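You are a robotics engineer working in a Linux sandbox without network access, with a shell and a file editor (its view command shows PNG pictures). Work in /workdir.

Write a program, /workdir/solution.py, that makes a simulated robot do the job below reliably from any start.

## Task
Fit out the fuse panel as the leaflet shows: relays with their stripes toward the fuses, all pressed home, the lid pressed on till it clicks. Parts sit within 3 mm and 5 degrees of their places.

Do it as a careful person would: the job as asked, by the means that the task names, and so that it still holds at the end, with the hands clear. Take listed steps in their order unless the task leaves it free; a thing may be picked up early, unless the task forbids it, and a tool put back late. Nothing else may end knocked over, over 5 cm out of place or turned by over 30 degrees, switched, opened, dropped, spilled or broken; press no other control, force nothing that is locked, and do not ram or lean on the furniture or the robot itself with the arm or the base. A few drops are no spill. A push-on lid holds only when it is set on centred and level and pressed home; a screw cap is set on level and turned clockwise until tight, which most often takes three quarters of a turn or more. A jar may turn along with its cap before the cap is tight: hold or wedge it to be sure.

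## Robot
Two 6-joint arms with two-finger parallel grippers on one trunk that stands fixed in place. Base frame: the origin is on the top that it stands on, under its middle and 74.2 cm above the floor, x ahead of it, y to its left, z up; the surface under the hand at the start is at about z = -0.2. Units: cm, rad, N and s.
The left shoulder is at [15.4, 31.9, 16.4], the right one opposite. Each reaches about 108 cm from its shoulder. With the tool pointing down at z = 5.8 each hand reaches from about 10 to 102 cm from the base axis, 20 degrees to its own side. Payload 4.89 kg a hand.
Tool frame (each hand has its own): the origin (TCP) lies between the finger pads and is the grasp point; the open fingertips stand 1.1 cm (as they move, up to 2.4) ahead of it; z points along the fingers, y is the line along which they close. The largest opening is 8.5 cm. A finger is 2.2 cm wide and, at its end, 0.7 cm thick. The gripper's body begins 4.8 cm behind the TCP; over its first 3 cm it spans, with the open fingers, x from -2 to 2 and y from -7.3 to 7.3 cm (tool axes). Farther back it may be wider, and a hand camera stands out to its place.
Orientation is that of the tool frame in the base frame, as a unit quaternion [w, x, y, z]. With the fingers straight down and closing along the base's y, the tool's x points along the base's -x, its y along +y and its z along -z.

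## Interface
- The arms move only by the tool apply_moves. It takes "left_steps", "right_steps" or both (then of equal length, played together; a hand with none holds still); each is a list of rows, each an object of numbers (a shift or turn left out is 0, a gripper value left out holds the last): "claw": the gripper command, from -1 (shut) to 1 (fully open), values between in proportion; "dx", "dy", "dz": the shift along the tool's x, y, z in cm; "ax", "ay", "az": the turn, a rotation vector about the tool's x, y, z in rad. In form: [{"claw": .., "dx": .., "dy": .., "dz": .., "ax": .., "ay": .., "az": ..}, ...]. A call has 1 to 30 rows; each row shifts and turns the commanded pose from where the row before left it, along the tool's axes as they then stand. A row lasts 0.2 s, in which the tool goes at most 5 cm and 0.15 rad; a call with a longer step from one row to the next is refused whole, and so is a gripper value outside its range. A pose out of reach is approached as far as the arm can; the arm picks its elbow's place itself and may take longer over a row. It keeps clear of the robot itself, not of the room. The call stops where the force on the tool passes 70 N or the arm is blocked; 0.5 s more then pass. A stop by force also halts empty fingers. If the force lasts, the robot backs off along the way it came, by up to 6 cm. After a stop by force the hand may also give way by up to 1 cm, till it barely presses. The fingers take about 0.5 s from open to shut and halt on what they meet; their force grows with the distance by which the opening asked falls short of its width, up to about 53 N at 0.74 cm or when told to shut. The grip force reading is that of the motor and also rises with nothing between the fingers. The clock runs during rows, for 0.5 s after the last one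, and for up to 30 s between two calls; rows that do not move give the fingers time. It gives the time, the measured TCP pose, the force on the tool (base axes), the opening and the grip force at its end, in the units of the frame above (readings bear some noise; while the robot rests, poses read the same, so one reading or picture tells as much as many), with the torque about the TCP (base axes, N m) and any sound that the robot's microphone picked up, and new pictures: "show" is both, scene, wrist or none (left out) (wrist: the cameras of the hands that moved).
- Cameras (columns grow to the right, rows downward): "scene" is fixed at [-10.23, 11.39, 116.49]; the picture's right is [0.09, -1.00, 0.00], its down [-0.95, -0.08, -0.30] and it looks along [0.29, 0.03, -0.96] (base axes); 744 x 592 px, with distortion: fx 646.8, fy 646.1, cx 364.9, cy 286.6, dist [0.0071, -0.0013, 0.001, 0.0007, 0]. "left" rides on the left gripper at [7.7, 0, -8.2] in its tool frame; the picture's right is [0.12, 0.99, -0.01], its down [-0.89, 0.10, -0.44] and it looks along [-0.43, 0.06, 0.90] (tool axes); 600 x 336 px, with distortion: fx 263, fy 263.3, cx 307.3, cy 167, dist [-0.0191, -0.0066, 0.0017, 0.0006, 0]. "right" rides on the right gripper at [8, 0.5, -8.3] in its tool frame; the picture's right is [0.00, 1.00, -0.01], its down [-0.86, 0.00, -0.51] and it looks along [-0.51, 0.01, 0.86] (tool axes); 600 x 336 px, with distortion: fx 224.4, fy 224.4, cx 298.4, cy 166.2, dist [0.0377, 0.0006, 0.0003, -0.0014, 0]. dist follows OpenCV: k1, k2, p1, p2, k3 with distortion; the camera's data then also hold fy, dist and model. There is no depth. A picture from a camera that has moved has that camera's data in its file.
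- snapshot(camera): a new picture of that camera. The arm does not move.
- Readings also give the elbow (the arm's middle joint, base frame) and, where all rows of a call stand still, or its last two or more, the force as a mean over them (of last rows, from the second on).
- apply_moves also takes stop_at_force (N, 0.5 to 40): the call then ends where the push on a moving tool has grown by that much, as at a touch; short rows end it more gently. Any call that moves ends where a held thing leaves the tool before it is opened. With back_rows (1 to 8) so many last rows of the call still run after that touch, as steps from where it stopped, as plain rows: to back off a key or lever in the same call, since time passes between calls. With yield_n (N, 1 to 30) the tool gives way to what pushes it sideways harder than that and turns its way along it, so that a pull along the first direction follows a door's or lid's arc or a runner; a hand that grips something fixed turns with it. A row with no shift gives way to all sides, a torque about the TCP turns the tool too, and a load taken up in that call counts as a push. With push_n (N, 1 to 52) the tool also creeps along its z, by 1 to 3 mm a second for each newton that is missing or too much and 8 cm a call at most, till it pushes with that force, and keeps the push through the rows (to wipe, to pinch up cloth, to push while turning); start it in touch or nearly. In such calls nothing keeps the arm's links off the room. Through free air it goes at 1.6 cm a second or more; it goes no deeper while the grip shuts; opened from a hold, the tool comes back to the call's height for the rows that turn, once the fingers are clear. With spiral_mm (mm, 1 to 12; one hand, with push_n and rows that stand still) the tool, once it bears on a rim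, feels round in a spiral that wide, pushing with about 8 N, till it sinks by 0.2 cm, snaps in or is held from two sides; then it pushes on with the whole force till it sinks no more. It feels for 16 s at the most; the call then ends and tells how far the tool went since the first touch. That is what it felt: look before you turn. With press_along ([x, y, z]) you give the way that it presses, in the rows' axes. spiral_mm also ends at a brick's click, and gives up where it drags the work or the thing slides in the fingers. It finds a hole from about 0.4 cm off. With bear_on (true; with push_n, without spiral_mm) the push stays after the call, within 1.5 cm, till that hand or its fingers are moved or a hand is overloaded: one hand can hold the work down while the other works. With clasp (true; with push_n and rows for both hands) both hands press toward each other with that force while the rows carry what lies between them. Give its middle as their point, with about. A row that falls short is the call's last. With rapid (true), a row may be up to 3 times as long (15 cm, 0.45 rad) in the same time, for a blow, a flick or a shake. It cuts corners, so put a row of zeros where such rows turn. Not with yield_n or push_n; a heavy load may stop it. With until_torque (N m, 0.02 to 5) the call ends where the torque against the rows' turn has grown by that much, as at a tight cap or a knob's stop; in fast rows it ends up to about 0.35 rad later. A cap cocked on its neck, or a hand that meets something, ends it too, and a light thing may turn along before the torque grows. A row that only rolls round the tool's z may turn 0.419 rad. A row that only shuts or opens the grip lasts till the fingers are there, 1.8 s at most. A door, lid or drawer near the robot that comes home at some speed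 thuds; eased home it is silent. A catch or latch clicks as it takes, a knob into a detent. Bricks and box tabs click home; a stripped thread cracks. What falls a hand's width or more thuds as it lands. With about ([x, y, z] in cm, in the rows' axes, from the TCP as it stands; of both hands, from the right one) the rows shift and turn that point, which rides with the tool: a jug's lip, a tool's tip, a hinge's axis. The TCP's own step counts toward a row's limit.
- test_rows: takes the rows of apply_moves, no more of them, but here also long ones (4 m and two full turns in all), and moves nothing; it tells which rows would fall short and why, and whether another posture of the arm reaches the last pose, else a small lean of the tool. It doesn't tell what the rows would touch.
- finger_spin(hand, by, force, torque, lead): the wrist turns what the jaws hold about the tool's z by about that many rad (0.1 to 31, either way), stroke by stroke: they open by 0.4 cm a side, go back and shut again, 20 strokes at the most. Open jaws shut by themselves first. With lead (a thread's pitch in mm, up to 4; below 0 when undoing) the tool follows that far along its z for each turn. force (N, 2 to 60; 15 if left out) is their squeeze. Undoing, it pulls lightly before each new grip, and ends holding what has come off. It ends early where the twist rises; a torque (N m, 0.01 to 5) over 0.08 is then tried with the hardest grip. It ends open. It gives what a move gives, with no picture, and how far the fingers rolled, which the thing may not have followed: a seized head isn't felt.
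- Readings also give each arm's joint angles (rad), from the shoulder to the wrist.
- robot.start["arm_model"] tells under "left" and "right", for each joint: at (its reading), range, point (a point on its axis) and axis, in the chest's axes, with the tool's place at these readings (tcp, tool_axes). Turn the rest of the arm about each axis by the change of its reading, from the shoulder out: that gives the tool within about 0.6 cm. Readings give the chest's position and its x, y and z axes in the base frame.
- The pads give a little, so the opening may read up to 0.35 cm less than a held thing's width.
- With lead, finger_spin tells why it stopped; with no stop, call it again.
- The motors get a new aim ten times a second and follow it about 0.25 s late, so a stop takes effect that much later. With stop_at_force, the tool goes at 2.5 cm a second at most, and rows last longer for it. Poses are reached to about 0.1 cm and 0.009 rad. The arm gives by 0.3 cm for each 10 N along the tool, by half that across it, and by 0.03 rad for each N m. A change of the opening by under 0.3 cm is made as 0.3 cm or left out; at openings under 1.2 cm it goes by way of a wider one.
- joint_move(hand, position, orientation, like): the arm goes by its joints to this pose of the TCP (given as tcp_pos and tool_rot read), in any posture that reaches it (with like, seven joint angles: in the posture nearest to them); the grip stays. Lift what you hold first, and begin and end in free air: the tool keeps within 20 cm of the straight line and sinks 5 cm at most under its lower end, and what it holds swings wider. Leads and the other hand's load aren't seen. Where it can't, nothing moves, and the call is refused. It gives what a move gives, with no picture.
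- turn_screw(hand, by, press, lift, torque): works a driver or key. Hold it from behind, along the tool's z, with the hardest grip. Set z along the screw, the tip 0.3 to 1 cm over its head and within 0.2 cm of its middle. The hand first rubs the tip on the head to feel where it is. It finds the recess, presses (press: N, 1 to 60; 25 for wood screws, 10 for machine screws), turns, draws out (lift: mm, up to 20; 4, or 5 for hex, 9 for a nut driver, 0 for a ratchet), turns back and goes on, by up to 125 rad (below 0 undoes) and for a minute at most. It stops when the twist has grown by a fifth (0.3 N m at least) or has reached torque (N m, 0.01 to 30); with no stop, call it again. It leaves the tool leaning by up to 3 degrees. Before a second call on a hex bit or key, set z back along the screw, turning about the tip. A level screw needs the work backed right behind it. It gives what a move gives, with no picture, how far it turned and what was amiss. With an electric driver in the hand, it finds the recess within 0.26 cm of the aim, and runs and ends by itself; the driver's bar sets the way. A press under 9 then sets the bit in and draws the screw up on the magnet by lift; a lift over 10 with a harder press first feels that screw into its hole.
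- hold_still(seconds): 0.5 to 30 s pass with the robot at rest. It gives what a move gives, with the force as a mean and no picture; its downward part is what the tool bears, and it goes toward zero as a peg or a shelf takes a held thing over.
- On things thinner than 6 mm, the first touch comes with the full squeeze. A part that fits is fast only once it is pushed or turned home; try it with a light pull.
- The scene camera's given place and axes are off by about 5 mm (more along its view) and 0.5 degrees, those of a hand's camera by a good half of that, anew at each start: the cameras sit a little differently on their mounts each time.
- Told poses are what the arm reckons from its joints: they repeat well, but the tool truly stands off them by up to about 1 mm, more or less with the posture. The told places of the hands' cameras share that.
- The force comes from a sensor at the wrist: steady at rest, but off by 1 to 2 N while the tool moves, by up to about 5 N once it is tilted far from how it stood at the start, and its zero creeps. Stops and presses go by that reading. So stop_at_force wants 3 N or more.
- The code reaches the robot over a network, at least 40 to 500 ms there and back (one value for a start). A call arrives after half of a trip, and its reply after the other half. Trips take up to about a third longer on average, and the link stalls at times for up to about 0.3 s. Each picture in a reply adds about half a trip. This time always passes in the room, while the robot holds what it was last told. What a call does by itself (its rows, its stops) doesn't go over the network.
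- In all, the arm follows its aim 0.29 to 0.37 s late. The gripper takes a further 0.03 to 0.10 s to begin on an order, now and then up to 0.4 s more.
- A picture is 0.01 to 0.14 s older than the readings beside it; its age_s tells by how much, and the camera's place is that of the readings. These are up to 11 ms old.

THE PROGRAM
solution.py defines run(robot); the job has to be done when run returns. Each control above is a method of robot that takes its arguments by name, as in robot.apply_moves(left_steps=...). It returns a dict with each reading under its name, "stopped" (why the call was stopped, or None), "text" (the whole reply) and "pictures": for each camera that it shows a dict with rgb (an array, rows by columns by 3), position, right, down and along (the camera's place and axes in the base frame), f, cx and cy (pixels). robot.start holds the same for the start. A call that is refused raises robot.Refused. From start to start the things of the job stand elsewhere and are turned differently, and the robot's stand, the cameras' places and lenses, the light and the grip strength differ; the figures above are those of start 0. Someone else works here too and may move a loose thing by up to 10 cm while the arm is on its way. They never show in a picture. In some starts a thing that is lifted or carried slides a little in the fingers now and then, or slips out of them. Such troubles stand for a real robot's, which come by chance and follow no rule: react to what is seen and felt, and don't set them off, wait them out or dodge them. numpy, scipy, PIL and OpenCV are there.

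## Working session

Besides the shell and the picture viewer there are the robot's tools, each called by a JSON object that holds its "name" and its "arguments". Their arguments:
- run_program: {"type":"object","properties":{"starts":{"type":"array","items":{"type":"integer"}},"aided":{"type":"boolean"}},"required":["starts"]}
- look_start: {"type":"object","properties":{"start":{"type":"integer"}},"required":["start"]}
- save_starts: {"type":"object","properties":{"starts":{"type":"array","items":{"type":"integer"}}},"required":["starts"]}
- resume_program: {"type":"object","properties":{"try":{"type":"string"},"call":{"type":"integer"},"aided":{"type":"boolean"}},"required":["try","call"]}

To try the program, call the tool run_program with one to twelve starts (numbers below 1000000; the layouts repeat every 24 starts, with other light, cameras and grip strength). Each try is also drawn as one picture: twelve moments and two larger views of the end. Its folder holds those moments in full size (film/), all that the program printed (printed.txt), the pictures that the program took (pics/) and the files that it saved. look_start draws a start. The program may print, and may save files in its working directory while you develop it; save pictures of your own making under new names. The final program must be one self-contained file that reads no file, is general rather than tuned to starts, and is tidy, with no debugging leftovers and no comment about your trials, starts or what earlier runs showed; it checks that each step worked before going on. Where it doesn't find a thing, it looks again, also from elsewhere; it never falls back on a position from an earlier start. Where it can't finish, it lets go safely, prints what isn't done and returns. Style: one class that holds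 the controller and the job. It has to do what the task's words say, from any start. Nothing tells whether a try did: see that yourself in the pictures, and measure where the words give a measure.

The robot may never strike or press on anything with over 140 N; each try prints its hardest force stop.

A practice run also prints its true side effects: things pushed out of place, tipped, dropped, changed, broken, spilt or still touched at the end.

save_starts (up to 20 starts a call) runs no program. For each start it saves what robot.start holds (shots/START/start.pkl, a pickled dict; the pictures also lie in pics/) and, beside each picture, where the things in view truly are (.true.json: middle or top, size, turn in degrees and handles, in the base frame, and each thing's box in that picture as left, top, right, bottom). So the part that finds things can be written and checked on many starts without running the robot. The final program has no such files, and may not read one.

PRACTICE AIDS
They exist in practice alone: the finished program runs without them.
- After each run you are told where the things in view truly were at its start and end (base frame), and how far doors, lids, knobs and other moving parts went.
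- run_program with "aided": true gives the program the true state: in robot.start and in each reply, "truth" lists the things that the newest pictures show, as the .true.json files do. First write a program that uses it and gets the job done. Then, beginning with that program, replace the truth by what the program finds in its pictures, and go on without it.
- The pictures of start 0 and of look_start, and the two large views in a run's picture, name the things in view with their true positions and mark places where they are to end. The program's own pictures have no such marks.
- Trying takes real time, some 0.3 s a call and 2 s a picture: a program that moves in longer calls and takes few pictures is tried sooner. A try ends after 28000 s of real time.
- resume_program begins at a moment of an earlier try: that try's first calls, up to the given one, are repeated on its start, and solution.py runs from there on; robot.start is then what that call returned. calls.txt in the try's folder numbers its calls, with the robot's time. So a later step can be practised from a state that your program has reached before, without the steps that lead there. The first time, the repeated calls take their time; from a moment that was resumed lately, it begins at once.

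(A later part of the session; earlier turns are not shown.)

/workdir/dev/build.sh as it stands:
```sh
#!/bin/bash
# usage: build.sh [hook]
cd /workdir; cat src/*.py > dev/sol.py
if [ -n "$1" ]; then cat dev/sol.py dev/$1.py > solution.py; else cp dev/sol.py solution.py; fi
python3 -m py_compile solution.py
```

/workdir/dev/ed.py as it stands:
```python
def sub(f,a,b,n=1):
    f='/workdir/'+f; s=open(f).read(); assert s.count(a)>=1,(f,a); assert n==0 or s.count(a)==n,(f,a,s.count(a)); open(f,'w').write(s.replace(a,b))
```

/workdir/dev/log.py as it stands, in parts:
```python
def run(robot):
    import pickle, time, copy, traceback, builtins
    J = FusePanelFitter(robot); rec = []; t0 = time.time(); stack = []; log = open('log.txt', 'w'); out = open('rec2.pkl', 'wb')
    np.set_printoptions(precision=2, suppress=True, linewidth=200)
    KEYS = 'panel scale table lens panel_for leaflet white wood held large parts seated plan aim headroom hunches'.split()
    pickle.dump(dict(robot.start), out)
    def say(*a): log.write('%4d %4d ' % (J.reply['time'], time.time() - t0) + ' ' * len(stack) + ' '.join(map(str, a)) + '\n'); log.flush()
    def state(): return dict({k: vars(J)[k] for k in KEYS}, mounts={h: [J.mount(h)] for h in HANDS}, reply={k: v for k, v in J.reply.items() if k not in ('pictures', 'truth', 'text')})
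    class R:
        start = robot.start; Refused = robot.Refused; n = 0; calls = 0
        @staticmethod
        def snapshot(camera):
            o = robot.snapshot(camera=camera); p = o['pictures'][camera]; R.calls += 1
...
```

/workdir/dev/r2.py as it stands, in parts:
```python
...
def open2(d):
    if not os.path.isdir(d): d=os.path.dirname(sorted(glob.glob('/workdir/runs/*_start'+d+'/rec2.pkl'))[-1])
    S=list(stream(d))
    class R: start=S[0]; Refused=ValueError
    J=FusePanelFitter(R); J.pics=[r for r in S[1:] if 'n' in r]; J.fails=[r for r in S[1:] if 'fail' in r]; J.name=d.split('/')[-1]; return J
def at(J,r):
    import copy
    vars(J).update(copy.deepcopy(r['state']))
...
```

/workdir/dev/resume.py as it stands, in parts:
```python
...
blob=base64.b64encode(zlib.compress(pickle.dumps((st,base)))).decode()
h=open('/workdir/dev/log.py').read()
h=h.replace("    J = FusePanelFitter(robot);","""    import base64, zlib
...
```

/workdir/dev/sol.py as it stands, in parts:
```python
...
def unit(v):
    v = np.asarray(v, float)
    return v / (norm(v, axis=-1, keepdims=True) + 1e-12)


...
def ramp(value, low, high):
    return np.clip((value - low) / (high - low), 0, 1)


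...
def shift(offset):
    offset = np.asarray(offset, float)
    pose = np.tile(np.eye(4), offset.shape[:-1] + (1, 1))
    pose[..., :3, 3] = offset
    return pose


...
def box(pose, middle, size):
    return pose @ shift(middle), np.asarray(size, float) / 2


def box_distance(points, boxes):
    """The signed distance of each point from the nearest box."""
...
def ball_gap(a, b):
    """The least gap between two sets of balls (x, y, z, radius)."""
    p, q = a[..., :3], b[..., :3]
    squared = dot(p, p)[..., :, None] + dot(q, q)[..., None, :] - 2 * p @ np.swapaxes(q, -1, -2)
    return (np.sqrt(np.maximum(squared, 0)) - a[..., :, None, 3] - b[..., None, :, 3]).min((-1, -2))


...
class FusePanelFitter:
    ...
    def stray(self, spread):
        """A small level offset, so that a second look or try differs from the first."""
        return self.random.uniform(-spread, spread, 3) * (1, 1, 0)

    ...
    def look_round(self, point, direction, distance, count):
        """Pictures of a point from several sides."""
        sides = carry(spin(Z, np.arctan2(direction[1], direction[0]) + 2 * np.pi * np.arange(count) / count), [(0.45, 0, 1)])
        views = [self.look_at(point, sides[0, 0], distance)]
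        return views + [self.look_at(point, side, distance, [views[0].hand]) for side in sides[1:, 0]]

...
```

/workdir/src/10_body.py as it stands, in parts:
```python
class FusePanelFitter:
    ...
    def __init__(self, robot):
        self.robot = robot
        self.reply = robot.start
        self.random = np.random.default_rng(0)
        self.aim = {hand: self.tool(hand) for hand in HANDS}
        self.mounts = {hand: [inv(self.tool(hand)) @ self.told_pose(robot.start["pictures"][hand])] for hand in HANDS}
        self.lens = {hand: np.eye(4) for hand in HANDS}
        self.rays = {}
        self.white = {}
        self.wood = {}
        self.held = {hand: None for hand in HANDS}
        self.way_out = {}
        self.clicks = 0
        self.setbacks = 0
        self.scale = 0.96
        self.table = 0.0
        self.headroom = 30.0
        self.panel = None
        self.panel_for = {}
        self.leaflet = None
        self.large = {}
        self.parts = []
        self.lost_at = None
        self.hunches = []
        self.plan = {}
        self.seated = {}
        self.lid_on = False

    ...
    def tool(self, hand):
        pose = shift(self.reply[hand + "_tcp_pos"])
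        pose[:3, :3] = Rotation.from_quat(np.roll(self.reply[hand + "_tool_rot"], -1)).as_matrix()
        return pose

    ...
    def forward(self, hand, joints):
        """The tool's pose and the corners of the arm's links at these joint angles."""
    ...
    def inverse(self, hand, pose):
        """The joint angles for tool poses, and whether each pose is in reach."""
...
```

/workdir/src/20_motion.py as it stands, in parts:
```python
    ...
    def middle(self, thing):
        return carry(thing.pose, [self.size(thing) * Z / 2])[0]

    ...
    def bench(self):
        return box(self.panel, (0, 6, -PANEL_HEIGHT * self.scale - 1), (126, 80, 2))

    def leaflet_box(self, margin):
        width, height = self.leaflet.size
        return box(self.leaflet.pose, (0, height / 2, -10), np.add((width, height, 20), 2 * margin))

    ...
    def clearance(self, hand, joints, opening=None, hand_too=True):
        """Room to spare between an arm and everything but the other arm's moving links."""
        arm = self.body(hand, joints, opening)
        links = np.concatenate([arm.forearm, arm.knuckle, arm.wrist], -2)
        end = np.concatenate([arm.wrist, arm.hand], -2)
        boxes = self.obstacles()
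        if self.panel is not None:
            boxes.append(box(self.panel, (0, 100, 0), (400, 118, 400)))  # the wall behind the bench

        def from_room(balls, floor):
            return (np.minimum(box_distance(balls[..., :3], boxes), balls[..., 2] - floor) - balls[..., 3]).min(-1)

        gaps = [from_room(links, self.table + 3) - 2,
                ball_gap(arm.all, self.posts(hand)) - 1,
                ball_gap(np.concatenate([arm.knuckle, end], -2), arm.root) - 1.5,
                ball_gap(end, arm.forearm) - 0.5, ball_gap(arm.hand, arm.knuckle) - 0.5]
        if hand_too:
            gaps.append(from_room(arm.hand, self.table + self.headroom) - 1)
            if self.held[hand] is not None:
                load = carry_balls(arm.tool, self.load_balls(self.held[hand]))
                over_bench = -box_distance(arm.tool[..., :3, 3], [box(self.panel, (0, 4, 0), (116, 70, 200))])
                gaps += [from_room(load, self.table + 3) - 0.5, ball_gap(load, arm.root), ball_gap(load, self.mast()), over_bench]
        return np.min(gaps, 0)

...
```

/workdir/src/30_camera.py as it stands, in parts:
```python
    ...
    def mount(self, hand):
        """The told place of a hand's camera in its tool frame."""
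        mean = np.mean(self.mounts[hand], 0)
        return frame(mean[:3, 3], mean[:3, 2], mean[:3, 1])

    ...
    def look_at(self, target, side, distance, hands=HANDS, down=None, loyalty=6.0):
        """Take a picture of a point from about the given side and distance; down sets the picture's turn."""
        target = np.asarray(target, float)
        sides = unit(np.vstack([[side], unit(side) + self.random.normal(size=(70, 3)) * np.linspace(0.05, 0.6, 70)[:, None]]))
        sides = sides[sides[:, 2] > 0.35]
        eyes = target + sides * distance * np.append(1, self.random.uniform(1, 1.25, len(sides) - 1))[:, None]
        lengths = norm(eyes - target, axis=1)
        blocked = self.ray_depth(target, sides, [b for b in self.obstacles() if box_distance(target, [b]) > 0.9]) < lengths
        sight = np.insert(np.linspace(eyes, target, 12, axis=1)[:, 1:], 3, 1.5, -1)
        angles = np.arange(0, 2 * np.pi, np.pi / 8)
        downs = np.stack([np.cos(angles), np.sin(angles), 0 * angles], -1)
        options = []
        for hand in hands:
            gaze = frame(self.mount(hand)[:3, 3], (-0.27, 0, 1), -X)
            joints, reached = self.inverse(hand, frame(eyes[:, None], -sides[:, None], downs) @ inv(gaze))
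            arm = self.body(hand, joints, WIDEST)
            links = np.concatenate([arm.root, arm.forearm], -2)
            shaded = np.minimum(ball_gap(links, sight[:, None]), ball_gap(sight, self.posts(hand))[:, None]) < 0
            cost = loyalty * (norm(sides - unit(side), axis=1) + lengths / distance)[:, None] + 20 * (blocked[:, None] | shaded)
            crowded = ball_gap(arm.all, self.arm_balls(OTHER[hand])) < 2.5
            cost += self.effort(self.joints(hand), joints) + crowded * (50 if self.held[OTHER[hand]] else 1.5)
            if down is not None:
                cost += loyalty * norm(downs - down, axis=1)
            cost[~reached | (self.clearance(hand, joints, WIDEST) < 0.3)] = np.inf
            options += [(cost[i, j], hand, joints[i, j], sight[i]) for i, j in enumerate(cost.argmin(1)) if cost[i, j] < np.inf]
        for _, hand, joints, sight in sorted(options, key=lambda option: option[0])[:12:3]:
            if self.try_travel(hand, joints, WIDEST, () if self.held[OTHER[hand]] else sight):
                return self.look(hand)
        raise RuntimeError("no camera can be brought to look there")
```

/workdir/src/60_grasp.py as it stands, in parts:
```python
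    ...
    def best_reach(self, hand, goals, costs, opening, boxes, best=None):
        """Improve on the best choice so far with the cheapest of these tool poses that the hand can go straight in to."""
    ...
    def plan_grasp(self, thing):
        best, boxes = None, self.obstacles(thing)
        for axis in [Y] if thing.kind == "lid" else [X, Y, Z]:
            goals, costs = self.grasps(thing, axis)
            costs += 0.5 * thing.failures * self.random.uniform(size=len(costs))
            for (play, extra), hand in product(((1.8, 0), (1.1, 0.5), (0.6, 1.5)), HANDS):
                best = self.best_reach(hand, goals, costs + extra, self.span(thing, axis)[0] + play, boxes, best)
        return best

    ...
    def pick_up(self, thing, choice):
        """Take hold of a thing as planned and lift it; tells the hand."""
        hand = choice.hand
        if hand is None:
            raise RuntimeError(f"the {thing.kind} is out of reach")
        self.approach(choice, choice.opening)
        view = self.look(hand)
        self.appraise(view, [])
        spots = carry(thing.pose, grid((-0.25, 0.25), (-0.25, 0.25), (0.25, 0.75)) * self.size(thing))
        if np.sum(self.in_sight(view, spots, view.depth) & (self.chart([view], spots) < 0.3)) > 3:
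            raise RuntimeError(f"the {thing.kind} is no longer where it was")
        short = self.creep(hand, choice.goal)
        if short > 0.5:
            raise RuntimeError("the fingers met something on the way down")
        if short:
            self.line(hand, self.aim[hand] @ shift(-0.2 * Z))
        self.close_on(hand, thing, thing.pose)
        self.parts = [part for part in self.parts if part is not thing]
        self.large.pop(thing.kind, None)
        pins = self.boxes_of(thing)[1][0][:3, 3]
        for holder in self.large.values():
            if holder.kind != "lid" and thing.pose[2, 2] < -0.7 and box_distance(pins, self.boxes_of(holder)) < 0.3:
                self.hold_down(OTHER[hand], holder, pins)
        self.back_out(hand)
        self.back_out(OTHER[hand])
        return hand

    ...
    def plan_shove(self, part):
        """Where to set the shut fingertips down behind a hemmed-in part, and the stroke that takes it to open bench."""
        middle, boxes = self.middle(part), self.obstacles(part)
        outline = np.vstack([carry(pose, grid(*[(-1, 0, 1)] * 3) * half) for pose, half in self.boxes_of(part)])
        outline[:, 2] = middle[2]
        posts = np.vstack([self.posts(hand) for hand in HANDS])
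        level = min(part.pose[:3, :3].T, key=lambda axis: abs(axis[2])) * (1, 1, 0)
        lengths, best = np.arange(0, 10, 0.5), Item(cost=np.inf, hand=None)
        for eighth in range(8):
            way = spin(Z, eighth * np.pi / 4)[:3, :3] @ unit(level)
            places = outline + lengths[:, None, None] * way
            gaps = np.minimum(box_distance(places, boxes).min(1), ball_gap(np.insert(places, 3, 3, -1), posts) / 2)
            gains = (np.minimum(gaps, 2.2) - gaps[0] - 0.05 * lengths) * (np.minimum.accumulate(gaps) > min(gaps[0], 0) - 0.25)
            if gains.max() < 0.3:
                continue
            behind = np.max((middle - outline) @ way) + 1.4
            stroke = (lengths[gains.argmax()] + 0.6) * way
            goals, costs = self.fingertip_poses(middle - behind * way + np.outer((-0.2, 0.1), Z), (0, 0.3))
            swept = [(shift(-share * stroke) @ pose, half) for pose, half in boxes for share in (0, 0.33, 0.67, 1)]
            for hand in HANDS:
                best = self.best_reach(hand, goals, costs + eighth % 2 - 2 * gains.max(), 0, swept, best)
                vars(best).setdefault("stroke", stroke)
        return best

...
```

```bash
cd /workdir && python3 - <<'EOF'
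import sys; sys.path.insert(0,'dev')
from ed import sub
sub('src/10_body.py','''        self.hunches = []
''','''        self.hunches = []
        self.dead_ends = []
''')
sub('src/60_grasp.py','''            costs += 0.5 * thing.failures * self.random.uniform(size=len(costs))
''','''            costs += 0.5 * thing.failures * self.random.uniform(size=len(costs))
            costs += 6 * sum(norm((goals - end) * (6, 6, 6, 1), axis=(1, 2)) < 4 for end in self.dead_ends)
''')
sub('src/60_grasp.py','''            raise RuntimeError("the fingers met something on the way down")''',
'''            self.dead_ends.append(choice.goal)
            raise RuntimeError("the hand was held up on the way down")''')
sub('src/60_grasp.py','''            gaps = np.minimum(box_distance(places, boxes).min(1), ball_gap(np.insert(places, 3, 3, -1), posts) / 2)
''','''            gaps = np.min([box_distance(places, boxes).min(1), ball_gap(np.insert(places, 3, 3, -1), posts) / 2, self.inland(places).min(1) / 2], 0)
''')
sub('src/60_grasp.py','''                best = self.best_reach(hand, goals, costs + eighth % 2 - 2 * gains.max(), 0, swept, best)
''','''                joints, reached = self.inverse(hand, shift(stroke) @ goals)
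                cramped = ~reached | (self.clearance(hand, joints, 0, hand_too=False) < 0)
                best = self.best_reach(hand, goals, costs + eighth % 2 + 4 * cramped - 2 * gains.max(), 0, swept, best)
''')
sub('src/20_motion.py','''    def leaflet_box(self, margin):''','''    def inland(self, points):
        """How far points lie inside a safe margin along the bench's edges."""
        pose, half = self.bench()
        return -box_distance(points, [(pose, half - (5, 5, -99))])

    def leaflet_box(self, margin):''')
sub('src/20_motion.py','''                over_bench = -box_distance(arm.tool[..., :3, 3], [box(self.panel, (0, 4, 0), (116, 70, 200))])
''','''                over_bench = self.inland(arm.tool[..., :3, 3]) + 2
''')
sub('src/30_camera.py','''        sides = unit(np.vstack([[side], unit(side) + self.random.normal(size=(70, 3)) * np.linspace(0.05, 0.6, 70)[:, None]]))
        sides = sides[sides[:, 2] > 0.35]
        eyes = target + sides * distance * np.append(1, self.random.uniform(1, 1.25, len(sides) - 1))[:, None]
        lengths = norm(eyes - target, axis=1)
''','''        leeway = np.interp(range(130), (0, 70, 129), (0, 0.6, 1.5))
        sides = unit(unit(side) + self.random.normal(size=(130, 3)) * leeway[:, None] + np.outer(ramp(leeway, 0.6, 1), Z))
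        lengths = distance * (1 + self.random.uniform(0, 0.6, 130) * leeway)[sides[:, 2] > 0.35]
        sides = sides[sides[:, 2] > 0.35]
        eyes = target + sides * lengths[:, None]
''')
sub('src/30_camera.py','[:12:3]','[:20:4]')
sub('dev/log.py',"headroom hunches'","headroom hunches dead_ends'")
EOF
dev/build.sh log; cat > dev/t_x.py <<'EOF'
import sys,time; sys.path.insert(0,'/workdir/dev')
from r2 import *
np.set_printoptions(precision=1,suppress=True,linewidth=200)
J=open2('69'); r=J.fails[0]; at(J,r); part=min(J.parts,key=lambda p:norm(J.middle(p)-(4,-29.7,1)))
part.failures=0
for k in range(4):
    c=J.plan_grasp(part); print(c.hand,round(c.cost,1),c.hand and (c.goal[:3,3],c.goal[:3,2],c.goal[:3,1]))
    if not c.hand: break
    J.dead_ends.append(c.goal)
t=time.time(); c=J.plan_shove(part); print('shove',c.hand,c.cost,c.stroke,c.goal[:3,3],time.time()-t)
for s in ('69','64','88'):
    J=open2(s)
    for r in J.fails:
        if 'no camera' not in r['fail']: continue
        at(J,r); part=min(J.parts,key=lambda p:norm(J.middle(p)-(2,-33,1))); ok=[]; t=time.time()
        def tt(hand,joints,o,sp):
            ok.append((hand[0],round(norm((J.forward(hand,joints)[0]@J.mount(hand))[:3,3]-J.middle(part))))); return True
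        J.try_travel=tt; J.look=lambda hand:Item(hand=hand)
        for k in range(4):
            try: J.look_round(J.middle(part),J.stray(1),19,2)
            except RuntimeError: ok.append('FAIL')
        print(s,ok,round((time.time()-t)/8,1))
        c=J.plan_shove(part); print('   shove',J.middle(part),c.hand,c.cost,getattr(c,'stroke',0))
EOF
python3 dev/t_x.py
```

```text
left 8.3 (array([  2.4, -29. ,   2.8]), array([ 0.3, -0.2, -0.9]), array([ 0.3,  0.9, -0.1]))
left 8.8 (array([  4.8, -29. ,   2.5]), array([-0.1, -0.4, -0.9]), array([ 1. , -0.3,  0. ]))
left 9.6 (array([  1.9, -28.8,   2.8]), array([ 0.3, -0.2, -0.9]), array([-0.3, -0.9,  0.1]))
right 10.2 (array([  5.3, -27.5,   2.2]), array([-0.2, -0.8, -0.6]), array([-1. ,  0.3, -0. ]))
shove left -0.8617197139423138 [7.1 3.9 0. ] [  1.1 -30.6   3.2] 0.24974894523620605
69 [('l', 21), ('l', 21), ('l', 22), ('l', 23), ('l', 22), ('l', 19), ('l', 22), ('l', 21)] 0.6
   shove [  4.1 -29.7   1.1] left -0.8597062034334462 [7.1 3.9 0. ]
69 [('l', 22), ('l', 22), ('l', 23), ('l', 22), ('l', 20), ('l', 22), ('l', 20), ('l', 21)] 0.6
   shove [  4.1 -29.7   1.1] left -0.8597062034334462 [7.1 3.9 0. ]
64 [('l', 25), ('l', 21), ('l', 25), ('l', 20), ('l', 20), ('l', 20), ('l', 21), ('l', 24)] 0.6
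   shove [ -1.7 -35.6   1.3] None inf [-8.3 -5.8  0. ]
64 [('r', 23), ('r', 27), ('r', 23), ('r', 25), ('r', 22), ('r', 27), ('r', 21), ('r', 22)] 0.6
   shove [ -1.8 -35.4   1.3] None inf [-8.2 -5.9  0. ]
88 [('l', 24), ('l', 20), ('l', 20), ('l', 23), ('l', 22), ('l', 24), ('l', 24), ('l', 21)] 0.6
   shove [ -1.7 -35.7   1.3] None inf [-8.1 -6.1  0. ]
88 [('l', 25), ('l', 24), ('l', 22), ('l', 22), ('l', 20), ('l', 23), ('l', 24), ('l', 21)] 0.6
   shove [ -1.7 -35.7   1.3] None inf [-8.1 -6.1  0. ]
```

```bash
cd /workdir && python3 - <<'EOF'
import sys; sys.path.insert(0,'dev')
from ed import sub
sub('src/60_grasp.py','(6, 6, 6, 1), axis=(1, 2)) < 4','(0, 0, 9, 1), axis=(1, 2)) < 3')
EOF
dev/build.sh log; python3 dev/t_x.py | head -3; cat dev/colours.py dev/forces.py
```

```text
left 8.3 (array([  2.4, -29. ,   2.8]), array([ 0.3, -0.2, -0.9]), array([ 0.3,  0.9, -0.1]))
left 8.8 (array([  4.8, -29. ,   2.5]), array([-0.1, -0.4, -0.9]), array([ 1. , -0.3,  0. ]))
right 10.2 (array([  5.3, -27.5,   2.2]), array([-0.2, -0.8, -0.6]), array([-1. ,  0.3, -0. ]))
import sys; sys.path.insert(0,'/workdir/dev')
from r2 import *
f=lambda c:'%4d'%np.degrees(c.hue) if c.saturation>.25 else '%4.1f'%c.light
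for d in sorted(sum([glob.glob('/workdir/runs/%s_*'%a) for a in sys.argv[1:]],[])):
    for r in stream(d): last=r
    st=last['state']; S=sorted(st['seated'],key=lambda s:(s[0]>0,st['plan'][s].hue if st['plan'][s].saturation>.25 else 9+st['plan'][s].light))
    print(d[-7:],' '.join(f(st['plan'][s]) for s in S)); print('       ',' '.join(f(st['seated'][s].colour) for s in S))
import sys,re,glob,numpy as np
for f in sorted(glob.glob('runs/%s_*/log.txt'%sys.argv[1])):
    L=open(f).read().split('\n')
    for i,l in enumerate(L):
        m=re.search(r'F \[([^\]]*)\]',l)
        if m and '*call' in l:
            F=np.linalg.norm(eval(m.group(1)))
            msg=l.split('}')[1][:50].strip()
            known=any(k in l for k in('it sank and','changed by as much','}  None','}  snap','snapped','clicked'))
            if F>float(sys.argv[2]) or not known: print(f.split('/')[1],i+1,l[:190])
```

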